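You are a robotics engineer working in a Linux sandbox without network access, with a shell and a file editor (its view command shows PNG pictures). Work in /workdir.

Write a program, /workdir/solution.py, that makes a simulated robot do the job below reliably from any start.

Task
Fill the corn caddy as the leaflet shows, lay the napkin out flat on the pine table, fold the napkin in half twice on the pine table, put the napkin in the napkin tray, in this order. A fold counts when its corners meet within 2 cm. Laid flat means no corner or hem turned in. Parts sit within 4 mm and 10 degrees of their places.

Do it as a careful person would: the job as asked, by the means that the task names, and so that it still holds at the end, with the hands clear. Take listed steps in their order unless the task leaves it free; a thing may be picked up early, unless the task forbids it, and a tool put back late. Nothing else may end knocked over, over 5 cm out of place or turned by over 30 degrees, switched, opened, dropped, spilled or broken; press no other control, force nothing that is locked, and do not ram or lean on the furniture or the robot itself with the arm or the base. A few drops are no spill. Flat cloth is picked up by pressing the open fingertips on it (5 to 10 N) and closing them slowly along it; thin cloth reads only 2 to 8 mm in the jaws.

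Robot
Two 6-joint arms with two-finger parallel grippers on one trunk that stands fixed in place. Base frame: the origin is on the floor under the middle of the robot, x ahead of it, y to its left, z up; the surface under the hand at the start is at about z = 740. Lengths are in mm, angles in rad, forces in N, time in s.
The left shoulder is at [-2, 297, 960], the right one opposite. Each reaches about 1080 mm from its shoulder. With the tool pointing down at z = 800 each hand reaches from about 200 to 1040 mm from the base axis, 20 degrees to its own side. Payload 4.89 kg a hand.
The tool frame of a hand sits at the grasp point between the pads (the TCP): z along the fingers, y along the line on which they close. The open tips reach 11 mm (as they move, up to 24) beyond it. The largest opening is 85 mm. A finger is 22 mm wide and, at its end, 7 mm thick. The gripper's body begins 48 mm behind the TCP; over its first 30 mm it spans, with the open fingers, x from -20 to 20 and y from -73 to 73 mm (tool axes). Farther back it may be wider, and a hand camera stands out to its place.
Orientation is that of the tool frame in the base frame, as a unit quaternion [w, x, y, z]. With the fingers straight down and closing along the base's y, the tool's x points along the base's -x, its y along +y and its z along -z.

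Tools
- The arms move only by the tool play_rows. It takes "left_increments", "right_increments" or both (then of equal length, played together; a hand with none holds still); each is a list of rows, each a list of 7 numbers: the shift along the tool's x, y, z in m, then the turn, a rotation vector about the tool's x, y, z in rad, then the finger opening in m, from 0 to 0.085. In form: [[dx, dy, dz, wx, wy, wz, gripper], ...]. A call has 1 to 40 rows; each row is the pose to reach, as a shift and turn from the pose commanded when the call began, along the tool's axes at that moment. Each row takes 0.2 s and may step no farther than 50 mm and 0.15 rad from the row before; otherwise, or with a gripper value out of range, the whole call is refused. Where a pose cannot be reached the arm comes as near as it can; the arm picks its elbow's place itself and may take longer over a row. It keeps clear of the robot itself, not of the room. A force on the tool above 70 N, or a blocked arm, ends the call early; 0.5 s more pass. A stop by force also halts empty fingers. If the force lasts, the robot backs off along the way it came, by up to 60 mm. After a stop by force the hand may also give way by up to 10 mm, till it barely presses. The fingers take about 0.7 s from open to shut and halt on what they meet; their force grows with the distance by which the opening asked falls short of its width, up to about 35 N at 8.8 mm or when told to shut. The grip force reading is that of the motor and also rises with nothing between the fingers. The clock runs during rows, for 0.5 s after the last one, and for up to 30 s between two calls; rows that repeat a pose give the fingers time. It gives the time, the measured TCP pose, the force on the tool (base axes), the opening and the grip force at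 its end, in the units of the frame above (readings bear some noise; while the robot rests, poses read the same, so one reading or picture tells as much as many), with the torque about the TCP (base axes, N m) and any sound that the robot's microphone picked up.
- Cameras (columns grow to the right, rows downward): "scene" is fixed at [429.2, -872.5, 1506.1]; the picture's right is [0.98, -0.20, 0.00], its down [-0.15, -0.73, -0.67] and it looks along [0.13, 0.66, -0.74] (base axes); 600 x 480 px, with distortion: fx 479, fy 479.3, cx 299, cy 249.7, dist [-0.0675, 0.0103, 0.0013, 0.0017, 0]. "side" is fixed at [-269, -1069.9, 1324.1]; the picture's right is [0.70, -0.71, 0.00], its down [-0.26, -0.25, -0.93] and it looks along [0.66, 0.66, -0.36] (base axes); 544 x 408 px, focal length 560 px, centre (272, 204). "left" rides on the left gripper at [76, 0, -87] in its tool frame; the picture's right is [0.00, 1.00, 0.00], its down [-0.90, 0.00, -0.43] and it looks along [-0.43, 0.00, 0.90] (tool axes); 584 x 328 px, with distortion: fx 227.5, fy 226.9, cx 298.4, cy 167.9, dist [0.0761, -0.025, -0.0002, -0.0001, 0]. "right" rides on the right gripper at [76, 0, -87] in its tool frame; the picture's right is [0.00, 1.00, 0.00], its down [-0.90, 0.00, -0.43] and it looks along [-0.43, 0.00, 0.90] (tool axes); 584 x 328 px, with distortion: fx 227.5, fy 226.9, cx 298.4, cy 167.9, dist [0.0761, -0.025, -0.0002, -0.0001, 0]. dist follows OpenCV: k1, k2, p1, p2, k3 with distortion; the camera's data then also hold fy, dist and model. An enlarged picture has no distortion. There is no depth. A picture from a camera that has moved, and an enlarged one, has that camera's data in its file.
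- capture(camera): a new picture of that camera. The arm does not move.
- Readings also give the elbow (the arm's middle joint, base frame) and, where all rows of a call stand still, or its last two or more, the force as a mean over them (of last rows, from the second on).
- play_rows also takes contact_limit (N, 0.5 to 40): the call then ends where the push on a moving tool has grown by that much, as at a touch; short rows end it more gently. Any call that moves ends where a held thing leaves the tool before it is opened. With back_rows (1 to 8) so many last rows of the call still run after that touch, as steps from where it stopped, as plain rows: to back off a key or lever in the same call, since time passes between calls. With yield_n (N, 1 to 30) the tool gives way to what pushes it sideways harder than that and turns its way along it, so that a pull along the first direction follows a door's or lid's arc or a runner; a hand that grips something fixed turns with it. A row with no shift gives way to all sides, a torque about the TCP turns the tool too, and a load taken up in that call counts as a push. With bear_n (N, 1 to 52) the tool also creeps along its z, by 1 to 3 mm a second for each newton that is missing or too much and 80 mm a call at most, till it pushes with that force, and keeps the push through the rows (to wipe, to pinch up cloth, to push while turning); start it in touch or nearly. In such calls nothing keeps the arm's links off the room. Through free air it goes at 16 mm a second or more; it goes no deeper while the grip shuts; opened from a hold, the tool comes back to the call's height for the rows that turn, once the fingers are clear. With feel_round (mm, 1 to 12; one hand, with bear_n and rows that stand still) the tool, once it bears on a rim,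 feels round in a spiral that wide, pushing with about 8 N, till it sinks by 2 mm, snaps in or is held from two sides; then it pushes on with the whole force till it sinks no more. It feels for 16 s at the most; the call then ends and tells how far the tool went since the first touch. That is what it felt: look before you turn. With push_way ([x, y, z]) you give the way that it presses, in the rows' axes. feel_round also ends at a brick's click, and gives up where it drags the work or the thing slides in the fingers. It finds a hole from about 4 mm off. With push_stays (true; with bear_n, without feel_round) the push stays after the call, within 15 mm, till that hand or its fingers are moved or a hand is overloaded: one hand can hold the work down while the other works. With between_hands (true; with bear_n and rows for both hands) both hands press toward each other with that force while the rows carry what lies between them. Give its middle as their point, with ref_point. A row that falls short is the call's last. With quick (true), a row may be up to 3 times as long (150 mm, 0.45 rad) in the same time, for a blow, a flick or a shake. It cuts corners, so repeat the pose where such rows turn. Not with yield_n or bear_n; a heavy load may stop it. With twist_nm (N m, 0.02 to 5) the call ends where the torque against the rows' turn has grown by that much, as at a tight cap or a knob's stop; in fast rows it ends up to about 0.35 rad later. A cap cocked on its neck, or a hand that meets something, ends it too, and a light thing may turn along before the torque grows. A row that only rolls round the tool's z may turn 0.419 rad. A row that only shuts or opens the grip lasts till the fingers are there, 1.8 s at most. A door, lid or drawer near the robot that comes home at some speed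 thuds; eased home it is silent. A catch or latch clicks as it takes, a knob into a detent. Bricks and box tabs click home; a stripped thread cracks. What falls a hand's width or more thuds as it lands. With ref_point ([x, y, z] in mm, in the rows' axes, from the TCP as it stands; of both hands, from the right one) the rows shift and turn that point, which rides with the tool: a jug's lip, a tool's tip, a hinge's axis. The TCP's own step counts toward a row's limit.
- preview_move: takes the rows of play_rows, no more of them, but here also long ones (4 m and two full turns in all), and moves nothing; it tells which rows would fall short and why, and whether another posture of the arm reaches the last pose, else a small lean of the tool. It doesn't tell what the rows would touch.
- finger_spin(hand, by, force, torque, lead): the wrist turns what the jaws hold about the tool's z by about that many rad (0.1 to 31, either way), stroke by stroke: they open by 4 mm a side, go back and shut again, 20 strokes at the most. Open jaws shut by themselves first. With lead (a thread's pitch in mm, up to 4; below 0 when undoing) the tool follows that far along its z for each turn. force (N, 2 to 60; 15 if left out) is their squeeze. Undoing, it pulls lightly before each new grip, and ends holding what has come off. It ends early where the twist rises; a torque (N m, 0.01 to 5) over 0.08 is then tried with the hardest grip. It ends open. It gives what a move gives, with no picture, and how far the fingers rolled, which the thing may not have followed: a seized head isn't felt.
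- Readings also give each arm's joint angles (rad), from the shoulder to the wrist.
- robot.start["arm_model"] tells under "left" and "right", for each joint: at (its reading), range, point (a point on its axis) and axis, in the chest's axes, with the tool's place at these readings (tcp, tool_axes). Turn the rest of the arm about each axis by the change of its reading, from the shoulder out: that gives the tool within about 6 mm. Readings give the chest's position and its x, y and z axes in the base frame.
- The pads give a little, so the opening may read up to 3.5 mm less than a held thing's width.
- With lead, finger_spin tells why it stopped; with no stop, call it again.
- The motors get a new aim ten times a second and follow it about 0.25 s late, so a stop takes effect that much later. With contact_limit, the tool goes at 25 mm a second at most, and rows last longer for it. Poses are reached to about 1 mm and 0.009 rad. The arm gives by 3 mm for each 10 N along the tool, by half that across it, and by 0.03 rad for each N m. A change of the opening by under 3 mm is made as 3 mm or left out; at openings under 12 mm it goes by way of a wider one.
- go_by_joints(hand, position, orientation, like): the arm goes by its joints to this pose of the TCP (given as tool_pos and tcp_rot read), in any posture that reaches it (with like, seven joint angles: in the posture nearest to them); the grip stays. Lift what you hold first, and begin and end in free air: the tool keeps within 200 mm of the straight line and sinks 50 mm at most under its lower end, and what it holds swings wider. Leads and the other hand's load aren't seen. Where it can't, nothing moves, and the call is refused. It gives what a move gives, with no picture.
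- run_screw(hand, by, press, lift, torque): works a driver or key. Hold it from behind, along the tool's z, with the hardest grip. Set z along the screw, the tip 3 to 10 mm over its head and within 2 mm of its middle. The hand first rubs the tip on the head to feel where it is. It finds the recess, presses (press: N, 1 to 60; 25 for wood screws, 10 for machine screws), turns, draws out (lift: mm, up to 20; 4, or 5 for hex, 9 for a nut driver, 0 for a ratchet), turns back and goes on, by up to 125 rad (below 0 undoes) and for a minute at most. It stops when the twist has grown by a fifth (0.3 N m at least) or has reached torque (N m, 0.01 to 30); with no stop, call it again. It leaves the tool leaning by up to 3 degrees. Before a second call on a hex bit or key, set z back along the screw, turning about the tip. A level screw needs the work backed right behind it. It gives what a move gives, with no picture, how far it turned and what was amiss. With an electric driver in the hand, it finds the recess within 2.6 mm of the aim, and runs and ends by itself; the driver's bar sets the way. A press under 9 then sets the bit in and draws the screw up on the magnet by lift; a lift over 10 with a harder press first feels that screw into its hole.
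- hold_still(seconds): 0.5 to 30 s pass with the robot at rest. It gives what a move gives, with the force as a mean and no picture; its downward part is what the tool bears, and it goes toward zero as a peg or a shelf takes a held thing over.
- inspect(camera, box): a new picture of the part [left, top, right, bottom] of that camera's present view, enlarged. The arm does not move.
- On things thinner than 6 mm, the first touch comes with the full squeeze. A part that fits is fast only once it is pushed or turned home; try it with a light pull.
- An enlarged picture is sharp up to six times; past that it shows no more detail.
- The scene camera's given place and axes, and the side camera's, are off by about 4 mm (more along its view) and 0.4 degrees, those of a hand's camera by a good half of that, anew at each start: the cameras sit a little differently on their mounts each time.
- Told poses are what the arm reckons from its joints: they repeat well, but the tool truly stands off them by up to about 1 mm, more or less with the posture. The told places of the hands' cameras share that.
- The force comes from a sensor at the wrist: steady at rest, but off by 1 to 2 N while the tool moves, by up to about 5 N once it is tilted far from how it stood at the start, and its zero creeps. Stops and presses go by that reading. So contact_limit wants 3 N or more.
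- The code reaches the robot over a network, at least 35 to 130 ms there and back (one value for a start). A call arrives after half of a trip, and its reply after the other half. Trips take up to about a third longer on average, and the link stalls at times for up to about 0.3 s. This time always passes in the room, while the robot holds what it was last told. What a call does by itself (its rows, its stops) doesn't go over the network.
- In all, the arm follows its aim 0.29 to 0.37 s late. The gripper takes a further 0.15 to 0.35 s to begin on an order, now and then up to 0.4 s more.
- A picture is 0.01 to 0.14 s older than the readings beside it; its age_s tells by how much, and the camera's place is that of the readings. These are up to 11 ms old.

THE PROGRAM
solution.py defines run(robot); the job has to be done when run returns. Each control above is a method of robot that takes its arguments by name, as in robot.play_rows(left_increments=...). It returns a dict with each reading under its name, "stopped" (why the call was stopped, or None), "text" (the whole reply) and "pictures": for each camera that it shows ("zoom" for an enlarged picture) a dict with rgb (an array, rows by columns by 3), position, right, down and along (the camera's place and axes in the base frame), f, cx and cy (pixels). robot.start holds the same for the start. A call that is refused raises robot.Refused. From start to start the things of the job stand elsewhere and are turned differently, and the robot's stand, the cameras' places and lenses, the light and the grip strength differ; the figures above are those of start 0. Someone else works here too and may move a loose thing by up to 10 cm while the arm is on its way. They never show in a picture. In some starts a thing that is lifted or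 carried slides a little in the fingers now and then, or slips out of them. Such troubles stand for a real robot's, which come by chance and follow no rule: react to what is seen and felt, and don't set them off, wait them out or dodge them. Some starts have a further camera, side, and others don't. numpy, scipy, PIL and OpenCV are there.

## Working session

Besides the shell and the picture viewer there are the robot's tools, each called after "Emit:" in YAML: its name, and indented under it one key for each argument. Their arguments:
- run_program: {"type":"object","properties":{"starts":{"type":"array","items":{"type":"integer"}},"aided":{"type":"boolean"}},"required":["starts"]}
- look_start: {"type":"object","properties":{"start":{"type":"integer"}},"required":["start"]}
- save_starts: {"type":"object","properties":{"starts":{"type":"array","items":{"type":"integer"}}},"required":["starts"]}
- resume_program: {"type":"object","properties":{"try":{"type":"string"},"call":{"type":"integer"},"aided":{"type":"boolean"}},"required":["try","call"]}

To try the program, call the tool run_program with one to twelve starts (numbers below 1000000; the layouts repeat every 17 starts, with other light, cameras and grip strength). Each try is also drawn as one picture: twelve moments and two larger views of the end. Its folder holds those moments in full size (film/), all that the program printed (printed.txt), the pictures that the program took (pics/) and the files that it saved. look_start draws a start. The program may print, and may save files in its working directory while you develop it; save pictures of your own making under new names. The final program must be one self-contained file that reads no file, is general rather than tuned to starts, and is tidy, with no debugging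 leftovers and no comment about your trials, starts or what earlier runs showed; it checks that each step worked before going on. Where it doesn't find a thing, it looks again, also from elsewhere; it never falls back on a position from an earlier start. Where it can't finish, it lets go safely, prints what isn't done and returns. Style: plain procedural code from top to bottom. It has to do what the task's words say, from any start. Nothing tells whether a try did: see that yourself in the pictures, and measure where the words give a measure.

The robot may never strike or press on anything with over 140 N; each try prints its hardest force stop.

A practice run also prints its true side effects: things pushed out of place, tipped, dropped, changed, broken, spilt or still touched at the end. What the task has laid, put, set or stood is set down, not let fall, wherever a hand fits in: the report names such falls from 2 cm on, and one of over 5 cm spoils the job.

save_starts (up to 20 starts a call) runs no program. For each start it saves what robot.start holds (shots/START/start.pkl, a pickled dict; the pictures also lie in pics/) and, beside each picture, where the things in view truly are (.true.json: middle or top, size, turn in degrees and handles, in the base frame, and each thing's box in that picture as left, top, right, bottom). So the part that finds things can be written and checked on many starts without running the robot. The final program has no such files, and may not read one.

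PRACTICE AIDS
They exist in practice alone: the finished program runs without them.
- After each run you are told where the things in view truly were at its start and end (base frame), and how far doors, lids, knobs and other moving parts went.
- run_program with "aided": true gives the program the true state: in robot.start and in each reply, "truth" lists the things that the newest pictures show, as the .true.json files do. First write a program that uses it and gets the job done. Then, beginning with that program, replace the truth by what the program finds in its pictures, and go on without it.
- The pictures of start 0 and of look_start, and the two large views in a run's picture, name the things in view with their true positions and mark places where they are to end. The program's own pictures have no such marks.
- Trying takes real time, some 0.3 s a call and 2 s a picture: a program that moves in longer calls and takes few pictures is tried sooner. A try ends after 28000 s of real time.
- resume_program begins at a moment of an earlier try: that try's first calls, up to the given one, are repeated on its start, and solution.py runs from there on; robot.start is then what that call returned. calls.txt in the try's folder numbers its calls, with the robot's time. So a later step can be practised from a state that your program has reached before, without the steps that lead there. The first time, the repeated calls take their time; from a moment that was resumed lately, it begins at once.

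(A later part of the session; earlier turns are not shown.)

Emit:
run_program:
  starts: [34,35,37,38,39,41,43,44,45,47,48,49]
  aided: true

```text
start 34: the program ran to its end; ended at 584 s after 366 calls; force stops 0; side effects: none; picture: runs/053_start34/film.png
truly, at the start (base frame, mm): corn caddy middle [457.0, -395.0, 756.0], turned -80.0 degrees; salt shaker middle [637.0, -401.0, 784.0], turned -165.0 degrees; chili shaker middle [744.0, -370.0, 772.0], turned 136.0 degrees; lavender shaker middle [703.0, -433.0, 784.0], turned -21.0 degrees; butter cup middle [595.0, -543.0, 760.0], turned -45.0 degrees; butter cup lid middle [684.0, -265.0, 764.0], turned 136.0 degrees; corn holder middle [783.0, -440.0, 749.0], turned 35.0 degrees; corn holder middle [624.0, -292.0, 761.0], turned 129.0 degrees; napkin middle [598.0, -34.0, 761.0], its own corners [[598.0, -129.0, 741.0], [509.0, -52.0, 741.0], [674.0, 65.0, 742.0], [656.0, -24.0, 777.0]], 22% lying open; pine table top [748.0, -240.0, 740.0], turned 90.0 degrees; napkin tray top [516.0, 308.0, 746.0], turned -96.0 degrees; seasoning board middle [643.0, -370.0, 758.0], turned -90.0 degrees; napkin tray middle [516.0, 308.0, 755.0], turned -96.0 degrees
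truly, at the end (base frame, mm): corn caddy middle [456.0, -395.0, 756.0], turned -80.0 degrees; salt shaker middle [473.0, -320.0, 778.0], turned -166.0 degrees; chili shaker middle [486.0, -389.0, 778.0], turned 136.0 degrees; lavender shaker middle [498.0, -458.0, 778.0], turned -26.0 degrees; butter cup middle [423.0, -401.0, 766.0], turned -49.0 degrees; butter cup lid middle [423.0, -400.0, 792.0], turned 126.0 degrees; corn holder middle [411.0, -332.0, 783.0], turned 116.0 degrees; corn holder middle [436.0, -469.0, 783.0], turned -171.0 degrees; napkin middle [521.0, 320.0, 749.0], its own corners [[426.0, 247.0, 749.0], [425.0, 253.0, 747.0], [425.0, 252.0, 747.0], [422.0, 249.0, 748.0]], 26% lying open; pine table top [748.0, -240.0, 740.0], turned 90.0 degrees; napkin tray top [516.0, 308.0, 746.0], turned -96.0 degrees; seasoning board middle [643.0, -370.0, 758.0], turned -90.0 degrees; napkin tray middle [516.0, 308.0, 755.0], turned -96.0 degrees
Done: the caddy is filled and the napkin lies folded in its tray.

start 35: the program ran to its end; ended at 932 s after 482 calls; force stops 0; side effects: none; picture: runs/053_start35/film.png
truly, at the start (base frame, mm): corn caddy middle [504.0, -323.0, 756.0], turned -90.0 degrees; salt shaker middle [671.0, -564.0, 757.0], turned 8.0 degrees; chili shaker middle [660.0, -464.0, 757.0], turned 171.0 degrees; lavender shaker middle [765.0, -459.0, 772.0], turned 2.0 degrees; butter cup middle [634.0, -326.0, 772.0], turned -105.0 degrees; butter cup lid middle [827.0, -289.0, 752.0], turned 101.0 degrees; corn holder middle [737.0, -273.0, 761.0], turned -146.0 degrees; corn holder middle [754.0, -222.0, 749.0], turned 2.0 degrees; napkin middle [686.0, 20.0, 762.0], its own corners [[660.0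, -83.0, 741.0], [605.0, 23.0, 742.0], [780.0, 108.0, 741.0], [678.0, 28.0, 777.0]], 21% lying open; pine table top [798.0, -190.0, 740.0], turned 90.0 degrees; napkin tray top [548.0, 330.0, 746.0], turned -98.0 degrees; seasoning board middle [672.0, -307.0, 758.0], turned -90.0 degrees; napkin tray middle [548.0, 330.0, 755.0], turned -98.0 degrees
truly, at the end (base frame, mm): corn caddy middle [504.0, -323.0, 756.0], turned -90.0 degrees; salt shaker middle [535.0, -254.0, 778.0], turned -99.0 degrees; chili shaker middle [534.0, -324.0, 778.0], turned -99.0 degrees; lavender shaker middle [534.0, -393.0, 778.0], turned 2.0 degrees; butter cup middle [471.0, -323.0, 766.0], turned -105.0 degrees; butter cup lid middle [471.0, -322.0, 792.0], turned 101.0 degrees; corn holder middle [471.0, -253.0, 783.0], turned -11.0 degrees; corn holder middle [469.0, -393.0, 783.0], turned 98.0 degrees; napkin middle [601.0, -5.0, 743.0], its own corners [[422.0, -157.0, 759.0], [438.0, 165.0, 742.0], [787.0, 161.0, 741.0], [752.0, -167.0, 741.0]], 96% lying open; pine table top [798.0, -190.0, 740.0], turned 90.0 degrees; napkin tray top [548.0, 330.0, 746.0], turned -98.0 degrees; seasoning board middle [672.0, -307.0, 758.0], turned -90.0 degrees; napkin tray middle [548.0, 330.0, 755.0], turned -98.0 degrees
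Not done: the napkin is not laid flat, folded or put in its tray

start 37: the program ran to its end; ended at 603 s after 391 calls; force stops 0; side effects: none; picture: runs/053_start37/film.png
truly, at the start (base frame, mm): corn caddy middle [456.0, -397.0, 756.0], turned -91.0 degrees; salt shaker middle [674.0, -577.0, 757.0], turned 177.0 degrees; chili shaker middle [750.0, -474.0, 772.0], turned -11.0 degrees; lavender shaker middle [596.0, -561.0, 772.0], turned 15.0 degrees; butter cup middle [702.0, -383.0, 772.0], turned 4.0 degrees; butter cup lid middle [598.0, -371.0, 764.0], turned -93.0 degrees; corn holder middle [666.0, -323.0, 761.0], turned 38.0 degrees; corn holder middle [633.0, -321.0, 761.0], turned -23.0 degrees; napkin middle [586.0, -90.0, 761.0], its own corners [[578.0, -179.0, 741.0], [508.0, -97.0, 741.0], [652.0, 9.0, 741.0], [605.0, -73.0, 793.0]], 22% lying open; pine table top [748.0, -290.0, 740.0], turned 90.0 degrees; napkin tray top [521.0, 263.0, 746.0], turned -92.0 degrees; seasoning board middle [632.0, -408.0, 758.0], turned -93.0 degrees; napkin tray middle [521.0, 263.0, 755.0], turned -92.0 degrees
truly, at the end (base frame, mm): corn caddy middle [456.0, -397.0, 756.0], turned -91.0 degrees; salt shaker middle [489.0, -328.0, 778.0], turned -117.0 degrees; chili shaker middle [486.0, -398.0, 778.0], turned -10.0 degrees; lavender shaker middle [484.0, -468.0, 778.0], turned 16.0 degrees; butter cup middle [423.0, -397.0, 766.0], turned 4.0 degrees; butter cup lid middle [422.0, -396.0, 792.0], turned -92.0 degrees; corn holder middle [424.0, -326.0, 783.0], turned 10.0 degrees; corn holder middle [420.0, -467.0, 783.0], turned 100.0 degrees; napkin middle [529.0, 267.0, 748.0], its own corners [[437.0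, 192.0, 747.0], [437.0, 200.0, 751.0], [435.0, 187.0, 749.0], [436.0, 190.0, 748.0]], 26% lying open; pine table top [748.0, -290.0, 740.0], turned 90.0 degrees; napkin tray top [521.0, 263.0, 746.0], turned -92.0 degrees; seasoning board middle [633.0, -407.0, 758.0], turned -93.0 degrees; napkin tray middle [521.0, 263.0, 755.0], turned -92.0 degrees
Done: the caddy is filled and the napkin lies folded in its tray.

start 38: the program ran to its end; ended at 655 s after 371 calls; force stops 0; side effects: none; picture: runs/053_start38/film.png
truly, at the start (base frame, mm): corn caddy middle [504.0, -331.0, 756.0], turned -90.0 degrees; salt shaker middle [663.0, -150.0, 757.0], turned -175.0 degrees; chili shaker middle [664.0, -356.0, 784.0], turned -95.0 degrees; lavender shaker middle [742.0, -467.0, 772.0], turned -14.0 degrees; butter cup middle [806.0, -223.0, 760.0], turned -61.0 degrees; butter cup lid middle [625.0, -291.0, 764.0], turned 87.0 degrees; corn holder middle [610.0, -435.0, 749.0], turned 7.0 degrees; corn holder middle [698.0, -266.0, 761.0], turned -178.0 degrees; napkin middle [591.0, 30.0, 760.0], its own corners [[593.0, -66.0, 741.0], [513.0, 19.0, 741.0], [682.0, 114.0, 741.0], [598.0, 34.0, 788.0]], 23% lying open; pine table top [798.0, -190.0, 740.0], turned 90.0 degrees; napkin tray top [568.0, 337.0, 746.0], turned -80.0 degrees; seasoning board middle [693.0, -320.0, 758.0], turned -90.0 degrees; napkin tray middle [568.0, 337.0, 755.0], turned -80.0 degrees
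truly, at the end (base frame, mm): corn caddy middle [504.0, -331.0, 756.0], turned -90.0 degrees; salt shaker middle [535.0, -261.0, 778.0], turned 131.0 degrees; chili shaker middle [534.0, -331.0, 778.0], turned -96.0 degrees; lavender shaker middle [534.0, -401.0, 778.0], turned -15.0 degrees; butter cup middle [469.0, -331.0, 766.0], turned -61.0 degrees; butter cup lid middle [470.0, -331.0, 792.0], turned 87.0 degrees; corn holder middle [469.0, -400.0, 783.0], turned 30.0 degrees; corn holder middle [470.0, -261.0, 783.0], turned -10.0 degrees; napkin middle [567.0, 344.0, 749.0], its own corners [[669.0, 279.0, 749.0], [663.0, 276.0, 747.0], [664.0, 273.0, 748.0], [664.0, 275.0, 748.0]], 26% lying open; pine table top [798.0, -190.0, 740.0], turned 90.0 degrees; napkin tray top [568.0, 337.0, 746.0], turned -80.0 degrees; seasoning board middle [693.0, -320.0, 758.0], turned -90.0 degrees; napkin tray middle [568.0, 337.0, 755.0], turned -80.0 degrees
Done: the caddy is filled and the napkin lies folded in its tray.

start 39: the program ran to its end; ended at 854 s after 447 calls; force stops 0; side effects: none; picture: runs/053_start39/film.png
truly, at the start (base frame, mm): corn caddy middle [491.0, -309.0, 756.0], turned -92.0 degrees; salt shaker middle [734.0, -144.0, 757.0], turned -178.0 degrees; chili shaker middle [680.0, -482.0, 772.0], turned -16.0 degrees; lavender shaker middle [625.0, -377.0, 784.0], turned -70.0 degrees; butter cup middle [770.0, -446.0, 768.0], turned -77.0 degrees; butter cup lid middle [657.0, -284.0, 764.0], turned -90.0 degrees; corn holder middle [817.0, -323.0, 749.0], turned -176.0 degrees; corn holder middle [732.0, -285.0, 761.0], turned 129.0 degrees; napkin middle [657.0, 58.0, 758.0], its own corners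 [[651.0, -37.0, 741.0], [584.0, 43.0, 741.0], [735.0, 146.0, 741.0], [741.0, 28.0, 770.0]], 25% lying open; pine table top [798.0, -190.0, 740.0], turned 90.0 degrees; napkin tray top [577.0, 358.0, 746.0], turned -76.0 degrees; seasoning board middle [693.0, -320.0, 758.0], turned -90.0 degrees; napkin tray middle [577.0, 358.0, 755.0], turned -76.0 degrees
truly, at the end (base frame, mm): corn caddy middle [491.0, -309.0, 756.0], turned -92.0 degrees; salt shaker middle [524.0, -240.0, 778.0], turned -153.0 degrees; chili shaker middle [521.0, -311.0, 778.0], turned -17.0 degrees; lavender shaker middle [519.0, -380.0, 778.0], turned -69.0 degrees; butter cup middle [457.0, -308.0, 766.0], turned -76.0 degrees; butter cup lid middle [457.0, -308.0, 792.0], turned -89.0 degrees; corn holder middle [461.0, -239.0, 783.0], turned 64.0 degrees; corn holder middle [454.0, -378.0, 783.0], turned 44.0 degrees; napkin middle [666.0, -23.0, 744.0], its own corners [[728.0, 134.0, 753.0], [525.0, 151.0, 746.0], [502.0, -193.0, 752.0], [762.0, -149.0, 746.0]], 73% lying open; pine table top [798.0, -190.0, 740.0], turned 90.0 degrees; napkin tray top [577.0, 358.0, 746.0], turned -76.0 degrees; seasoning board middle [693.0, -320.0, 758.0], turned -90.0 degrees; napkin tray middle [577.0, 358.0, 755.0], turned -76.0 degrees
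Not done: the napkin is not laid flat, folded or put in its tray

start 41: the program ran to its end; ended at 771 s after 425 calls; force stops 0; side effects: none; picture: runs/053_start41/film.png
truly, at the start (base frame, mm): corn caddy middle [497.0, -351.0, 756.0], turned -95.0 degrees; salt shaker middle [735.0, -291.0, 784.0], turned -165.0 degrees; chili shaker middle [582.0, -479.0, 757.0], turned -91.0 degrees; lavender shaker middle [813.0, -413.0, 772.0], turned -62.0 degrees; butter cup middle [657.0, -406.0, 772.0], turned -90.0 degrees; butter cup lid middle [657.0, -334.0, 764.0], turned -90.0 degrees; corn holder middle [685.0, -537.0, 749.0], turned 82.0 degrees; corn holder middle [787.0, -295.0, 749.0], turned -23.0 degrees; napkin middle [669.0, -66.0, 761.0], its own corners [[677.0, -168.0, 741.0], [585.0, -100.0, 741.0], [731.0, 40.0, 741.0], [752.0, -67.0, 747.0]], 23% lying open; pine table top [798.0, -240.0, 740.0], turned 90.0 degrees; napkin tray top [552.0, 272.0, 746.0], turned -95.0 degrees; napkin tray middle [552.0, 272.0, 755.0], turned -95.0 degrees; seasoning board middle [693.0, -370.0, 758.0], turned -90.0 degrees
truly, at the end (base frame, mm): corn caddy middle [497.0, -350.0, 756.0], turned -96.0 degrees; salt shaker middle [534.0, -284.0, 778.0], turned -165.0 degrees; chili shaker middle [527.0, -353.0, 778.0], turned -81.0 degrees; lavender shaker middle [521.0, -423.0, 778.0], turned -61.0 degrees; butter cup middle [464.0, -347.0, 766.0], turned -91.0 degrees; butter cup lid middle [464.0, -347.0, 792.0], turned -90.0 degrees; corn holder middle [469.0, -277.0, 783.0], turned -133.0 degrees; corn holder middle [457.0, -415.0, 783.0], turned -27.0 degrees; napkin middle [549.0, 313.0, 753.0], its own corners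 [[473.0, 226.0, 747.0], [484.0, 248.0, 748.0], [458.0, 232.0, 749.0], [462.0, 231.0, 747.0]], 24% lying open; pine table top [798.0, -240.0, 740.0], turned 90.0 degrees; napkin tray top [544.0, 272.0, 746.0], turned -94.0 degrees; seasoning board middle [693.0, -370.0, 758.0], turned -90.0 degrees; napkin tray middle [544.0, 272.0, 755.0], turned -94.0 degrees
Done: the caddy is filled and the napkin lies folded in its tray.

start 43: the program ran to its end; ended at 625 s after 443 calls; force stops 0; side effects: none; picture: runs/053_start43/film.png
truly, at the start (base frame, mm): corn caddy middle [401.0, -364.0, 756.0], turned -86.0 degrees; salt shaker middle [693.0, -307.0, 772.0], turned -80.0 degrees; chili shaker middle [590.0, -306.0, 784.0], turned -144.0 degrees; lavender shaker middle [488.0, -328.0, 760.0], turned 98.0 degrees; butter cup middle [601.0, -531.0, 760.0], turned -110.0 degrees; butter cup lid middle [543.0, -422.0, 764.0], turned -97.0 degrees; corn holder middle [707.0, -382.0, 749.0], turned 44.0 degrees; corn holder middle [669.0, -228.0, 749.0], turned -145.0 degrees; napkin middle [551.0, 22.0, 762.0], its own corners [[541.0, -70.0, 741.0], [478.0, 13.0, 741.0], [619.0, 113.0, 741.0], [576.0, 41.0, 790.0]], 21% lying open; pine table top [698.0, -240.0, 740.0], turned 90.0 degrees; napkin tray top [477.0, 320.0, 746.0], turned -67.0 degrees; seasoning board middle [593.0, -370.0, 758.0], turned -90.0 degrees; napkin tray middle [477.0, 320.0, 755.0], turned -67.0 degrees
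truly, at the end (base frame, mm): corn caddy middle [402.0, -363.0, 756.0], turned -85.0 degrees; salt shaker middle [427.0, -291.0, 778.0], turned -80.0 degrees; chili shaker middle [433.0, -361.0, 778.0], turned -144.0 degrees; lavender shaker middle [438.0, -431.0, 778.0], turned -134.0 degrees; butter cup middle [368.0, -366.0, 766.0], turned -108.0 degrees; butter cup lid middle [368.0, -366.0, 792.0], turned -82.0 degrees; corn holder middle [363.0, -296.0, 783.0], turned -88.0 degrees; corn holder middle [373.0, -436.0, 783.0], turned 126.0 degrees; napkin middle [487.0, 336.0, 750.0], its own corners [[434.0, 223.0, 750.0], [434.0, 233.0, 746.0], [437.0, 236.0, 747.0], [434.0, 228.0, 749.0]], 25% lying open; pine table top [698.0, -240.0, 740.0], turned 90.0 degrees; napkin tray top [477.0, 320.0, 746.0], turned -67.0 degrees; seasoning board middle [593.0, -370.0, 758.0], turned -90.0 degrees; napkin tray middle [477.0, 320.0, 755.0], turned -67.0 degrees
Done: the caddy is filled and the napkin lies folded in its tray.

start 44: the program ran to its end; ended at 971 s after 601 calls; force stops 0; side effects: none; picture: runs/053_start44/film.png
truly, at the start (base frame, mm): corn caddy middle [369.0, -424.0, 756.0], turned -89.0 degrees; salt shaker middle [605.0, -366.0, 784.0], turned 150.0 degrees; chili shaker middle [678.0, -463.0, 772.0], turned -117.0 degrees; lavender shaker middle [599.0, -581.0, 757.0], turned 6.0 degrees; butter cup middle [552.0, -458.0, 772.0], turned 149.0 degrees; butter cup lid middle [502.0, -385.0, 764.0], turned -84.0 degrees; corn holder middle [462.0, -602.0, 749.0], turned 146.0 degrees; corn holder middle [563.0, -562.0, 749.0], turned 127.0 degrees; napkin middle [580.0, -84.0, 763.0], its own corners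 [[577.0, -181.0, 741.0], [503.0, -107.0, 741.0], [643.0, 3.0, 741.0], [589.0, -79.0, 803.0]], 22% lying open; pine table top [648.0, -290.0, 740.0], turned 90.0 degrees; napkin tray top [435.0, 234.0, 746.0], turned -71.0 degrees; seasoning board middle [542.0, -417.0, 758.0], turned -84.0 degrees; napkin tray middle [435.0, 234.0, 755.0], turned -71.0 degrees
truly, at the end (base frame, mm): corn caddy middle [369.0, -424.0, 756.0], turned -89.0 degrees; salt shaker middle [398.0, -353.0, 778.0], turned 153.0 degrees; chili shaker middle [399.0, -423.0, 778.0], turned -117.0 degrees; lavender shaker middle [401.0, -492.0, 778.0], turned -45.0 degrees; butter cup middle [335.0, -424.0, 766.0], turned 150.0 degrees; butter cup lid middle [334.0, -424.0, 792.0], turned -82.0 degrees; corn holder middle [333.0, -355.0, 783.0], turned -174.0 degrees; corn holder middle [337.0, -494.0, 783.0], turned -61.0 degrees; napkin middle [540.0, -112.0, 744.0], its own corners [[393.0, 65.0, 744.0], [605.0, 22.0, 746.0], [589.0, -221.0, 750.0], [388.0, -183.0, 745.0]], 64% lying open; pine table top [648.0, -290.0, 740.0], turned 90.0 degrees; napkin tray top [435.0, 234.0, 746.0], turned -71.0 degrees; seasoning board middle [542.0, -419.0, 758.0], turned -84.0 degrees; napkin tray middle [435.0, 234.0, 755.0], turned -71.0 degrees
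Not done: the napkin is not laid flat, folded or put in its tray

start 45: the program ran to its end; ended at 616 s after 396 calls; force stops 0; side effects: none; picture: runs/053_start45/film.png
truly, at the start (base frame, mm): corn caddy middle [318.0, -331.0, 756.0], turned -94.0 degrees; salt shaker middle [531.0, -254.0, 784.0], turned -120.0 degrees; chili shaker middle [612.0, -430.0, 757.0], turned 89.0 degrees; lavender shaker middle [621.0, -239.0, 772.0], turned -121.0 degrees; butter cup middle [464.0, -509.0, 760.0], turned 149.0 degrees; butter cup lid middle [447.0, -366.0, 764.0], turned -73.0 degrees; corn holder middle [664.0, -298.0, 749.0], turned 21.0 degrees; corn holder middle [520.0, -413.0, 761.0], turned -135.0 degrees; napkin middle [439.0, 38.0, 761.0], its own corners [[450.0, -60.0, 741.0], [362.0, 9.0, 741.0], [498.0, 124.0, 741.0], [488.0, 30.0, 796.0]], 24% lying open; pine table top [598.0, -190.0, 740.0], turned 90.0 degrees; napkin tray top [349.0, 335.0, 746.0], turned -83.0 degrees; seasoning board middle [491.0, -327.0, 758.0], turned -92.0 degrees; caddy leaflet middle [808.0, -222.0, 873.0], turned -86.0 degrees; blue t-shirt middle [588.0, -816.0, 768.0], its own corners (two of the hem, then the upper outer ends) [[525.0, -798.0, 742.0], [554.0, -885.0, 742.0], [584.0, -912.0, 741.0], [544.0, -733.0, 741.0]], the middle of its top edge [688.0, -837.0, 742.0], 20% lying open
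truly, at the end (base frame, mm): corn caddy middle [318.0, -331.0, 756.0], turned -94.0 degrees; salt shaker middle [352.0, -263.0, 778.0], turned -120.0 degrees; chili shaker middle [348.0, -332.0, 778.0], turned 81.0 degrees; lavender shaker middle [343.0, -403.0, 778.0], turned -121.0 degrees; butter cup middle [284.0, -329.0, 766.0], turned 154.0 degrees; butter cup lid middle [284.0, -329.0, 792.0], turned -73.0 degrees; corn holder middle [280.0, -398.0, 783.0], turned -103.0 degrees; corn holder middle [287.0, -259.0, 783.0], turned 8.0 degrees; napkin middle [340.0, 337.0, 749.0], its own corners [[244.0, 412.0, 748.0], [246.0, 408.0, 749.0], [246.0, 411.0, 750.0], [249.0, 412.0, 747.0]], 26% lying open; pine table top [598.0, -190.0, 740.0], turned 90.0 degrees; napkin tray top [349.0, 335.0, 746.0], turned -83.0 degrees; seasoning board middle [491.0, -327.0, 758.0], turned -92.0 degrees; napkin tray middle [349.0, 335.0, 755.0], turned -83.0 degrees
Done: the caddy is filled and the napkin lies folded in its tray.

start 47: the program ran to its end; ended at 951 s after 661 calls; force stops 1, the hardest at 70 N; side effects: none; picture: runs/053_start47/film.png
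truly, at the start (base frame, mm): corn caddy middle [356.0, -407.0, 756.0], turned -84.0 degrees; salt shaker middle [560.0, -371.0, 784.0], turned -120.0 degrees; chili shaker middle [591.0, -501.0, 784.0], turned 148.0 degrees; lavender shaker middle [504.0, -457.0, 784.0], turned 128.0 degrees; butter cup middle [673.0, -355.0, 760.0], turned 153.0 degrees; butter cup lid middle [656.0, -441.0, 752.0], turned -14.0 degrees; corn holder middle [547.0, -555.0, 749.0], turned 71.0 degrees; corn holder middle [485.0, -355.0, 761.0], turned -56.0 degrees; napkin middle [518.0, -53.0, 762.0], its own corners [[496.0, -134.0, 741.0], [435.0, -51.0, 741.0], [605.0, 16.0, 741.0], [528.0, -65.0, 801.0]], 22% lying open; pine table top [648.0, -290.0, 740.0], turned 90.0 degrees; napkin tray top [436.0, 259.0, 746.0], turned -90.0 degrees; seasoning board middle [527.0, -409.0, 758.0], turned -91.0 degrees; napkin tray middle [436.0, 259.0, 755.0], turned -90.0 degrees
truly, at the end (base frame, mm): corn caddy middle [356.0, -407.0, 756.0], turned -84.0 degrees; salt shaker middle [379.0, -334.0, 778.0], turned -119.0 degrees; chili shaker middle [386.0, -404.0, 778.0], turned 149.0 degrees; lavender shaker middle [393.0, -474.0, 778.0], turned 129.0 degrees; butter cup middle [323.0, -410.0, 766.0], turned 153.0 degrees; butter cup lid middle [323.0, -410.0, 792.0], turned -14.0 degrees; corn holder middle [330.0, -480.0, 783.0], turned 15.0 degrees; corn holder middle [315.0, -340.0, 783.0], turned -7.0 degrees; napkin middle [570.0, -69.0, 745.0], its own corners [[438.0, -258.0, 742.0], [413.0, 96.0, 741.0], [653.0, 108.0, 754.0], [641.0, -229.0, 766.0]], 69% lying open; pine table top [648.0, -290.0, 740.0], turned 90.0 degrees; napkin tray top [436.0, 259.0, 746.0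], turned -90.0 degrees; seasoning board middle [527.0, -409.0, 758.0], turned -91.0 degrees; napkin tray middle [436.0, 259.0, 755.0], turned -90.0 degrees
Not done: the napkin is not laid flat, folded or put in its tray

start 48: the program ran to its end; ended at 902 s after 585 calls; force stops 0; side effects: none; picture: runs/053_start48/film.png
truly, at the start (base frame, mm): corn caddy middle [348.0, -305.0, 756.0], turned -85.0 degrees; salt shaker middle [538.0, -462.0, 772.0], turned -68.0 degrees; chili shaker middle [674.0, -233.0, 772.0], turned 150.0 degrees; lavender shaker middle [495.0, -272.0, 784.0], turned 7.0 degrees; butter cup middle [564.0, -353.0, 772.0], turned 122.0 degrees; butter cup lid middle [678.0, -393.0, 752.0], turned 172.0 degrees; corn holder middle [597.0, -267.0, 761.0], turned -16.0 degrees; corn holder middle [460.0, -381.0, 751.0], turned 16.0 degrees; napkin middle [558.0, 48.0, 759.0], its own corners [[532.0, -73.0, 741.0], [474.0, 31.0, 741.0], [631.0, 128.0, 741.0], [570.0, 65.0, 791.0]], 23% lying open; pine table top [648.0, -190.0, 740.0], turned 90.0 degrees; napkin tray top [388.0, 362.0, 746.0], turned -88.0 degrees; seasoning board middle [551.0, -317.0, 758.0], turned -92.0 degrees; blue t-shirt middle [638.0, -816.0, 768.0], its own corners (two of the hem, then the upper outer ends) [[575.0, -798.0, 742.0], [604.0, -885.0, 742.0], [634.0, -912.0, 741.0], [594.0, -733.0, 741.0]], the middle of its top edge [738.0, -837.0, 742.0], 20% lying open; caddy leaflet middle [868.0, -239.0, 873.0], turned -90.0 degrees; napkin tray middle [388.0, 362.0, 755.0], turned -88.0 degrees; sachet middle [438.0, -820.0, 751.0], turned -90.0 degrees
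truly, at the end (base frame, mm): corn caddy middle [348.0, -305.0, 756.0], turned -85.0 degrees; salt shaker middle [372.0, -233.0, 778.0], turned -66.0 degrees; chili shaker middle [379.0, -303.0, 778.0], turned 150.0 degrees; lavender shaker middle [384.0, -372.0, 778.0], turned 7.0 degrees; butter cup middle [314.0, -308.0, 766.0], turned 122.0 degrees; butter cup lid middle [314.0, -308.0, 792.0], turned 172.0 degrees; corn holder middle [307.0, -239.0, 783.0], turned -1.0 degrees; corn holder middle [320.0, -378.0, 783.0], turned 100.0 degrees; napkin middle [539.0, 30.0, 742.0], its own corners [[363.0, -138.0, 745.0], [387.0, 218.0, 741.0], [608.0, 194.0, 742.0], [607.0, -146.0, 742.0]], 82% lying open; pine table top [648.0, -190.0, 740.0], turned 90.0 degrees; napkin tray top [388.0, 362.0, 746.0], turned -88.0 degrees; seasoning board middle [551.0, -317.0, 758.0], turned -92.0 degrees; napkin tray middle [388.0, 362.0, 755.0], turned -88.0 degrees
Not done: the napkin is not laid flat, folded or put in its tray

start 49: the program ran to its end; ended at 737 s after 439 calls; force stops 0; side effects: none; picture: runs/053_start49/film.png
truly, at the start (base frame, mm): corn caddy middle [451.0, -371.0, 756.0], turned -96.0 degrees; salt shaker middle [750.0, -456.0, 772.0], turned 146.0 degrees; chili shaker middle [639.0, -541.0, 772.0], turned -103.0 degrees; lavender shaker middle [759.0, -283.0, 757.0], turned -85.0 degrees; butter cup middle [578.0, -447.0, 772.0], turned -101.0 degrees; butter cup lid middle [593.0, -323.0, 764.0], turned 117.0 degrees; corn holder middle [771.0, -375.0, 749.0], turned -75.0 degrees; corn holder middle [648.0, -231.0, 749.0], turned -15.0 degrees; napkin middle [618.0, -101.0, 760.0], its own corners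 [[594.0, -194.0, 741.0], [546.0, -98.0, 741.0], [706.0, -40.0, 741.0], [631.0, -86.0, 785.0]], 23% lying open; pine table top [748.0, -240.0, 740.0], turned 90.0 degrees; napkin tray top [529.0, 294.0, 746.0], turned -106.0 degrees; napkin tray middle [529.0, 294.0, 755.0], turned -106.0 degrees; seasoning board middle [630.0, -379.0, 758.0], turned -87.0 degrees
truly, at the end (base frame, mm): corn caddy middle [451.0, -371.0, 756.0], turned -96.0 degrees; salt shaker middle [488.0, -305.0, 778.0], turned 146.0 degrees; chili shaker middle [481.0, -375.0, 778.0], turned -105.0 degrees; lavender shaker middle [474.0, -445.0, 778.0], turned 45.0 degrees; butter cup middle [417.0, -368.0, 766.0], turned -86.0 degrees; butter cup lid middle [418.0, -368.0, 792.0], turned 176.0 degrees; corn holder middle [409.0, -437.0, 783.0], turned 112.0 degrees; corn holder middle [424.0, -298.0, 783.0], turned 114.0 degrees; napkin middle [536.0, 296.0, 749.0], its own corners [[430.0, 247.0, 747.0], [429.0, 248.0, 747.0], [433.0, 244.0, 760.0], [427.0, 243.0, 749.0]], 26% lying open; pine table top [748.0, -240.0, 740.0], turned 90.0 degrees; napkin tray top [529.0, 294.0, 746.0], turned -106.0 degrees; seasoning board middle [630.0, -379.0, 758.0], turned -87.0 degrees; napkin tray middle [529.0, 294.0, 755.0], turned -106.0 degrees
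Done: the caddy is filled and the napkin lies folded in its tray.
```

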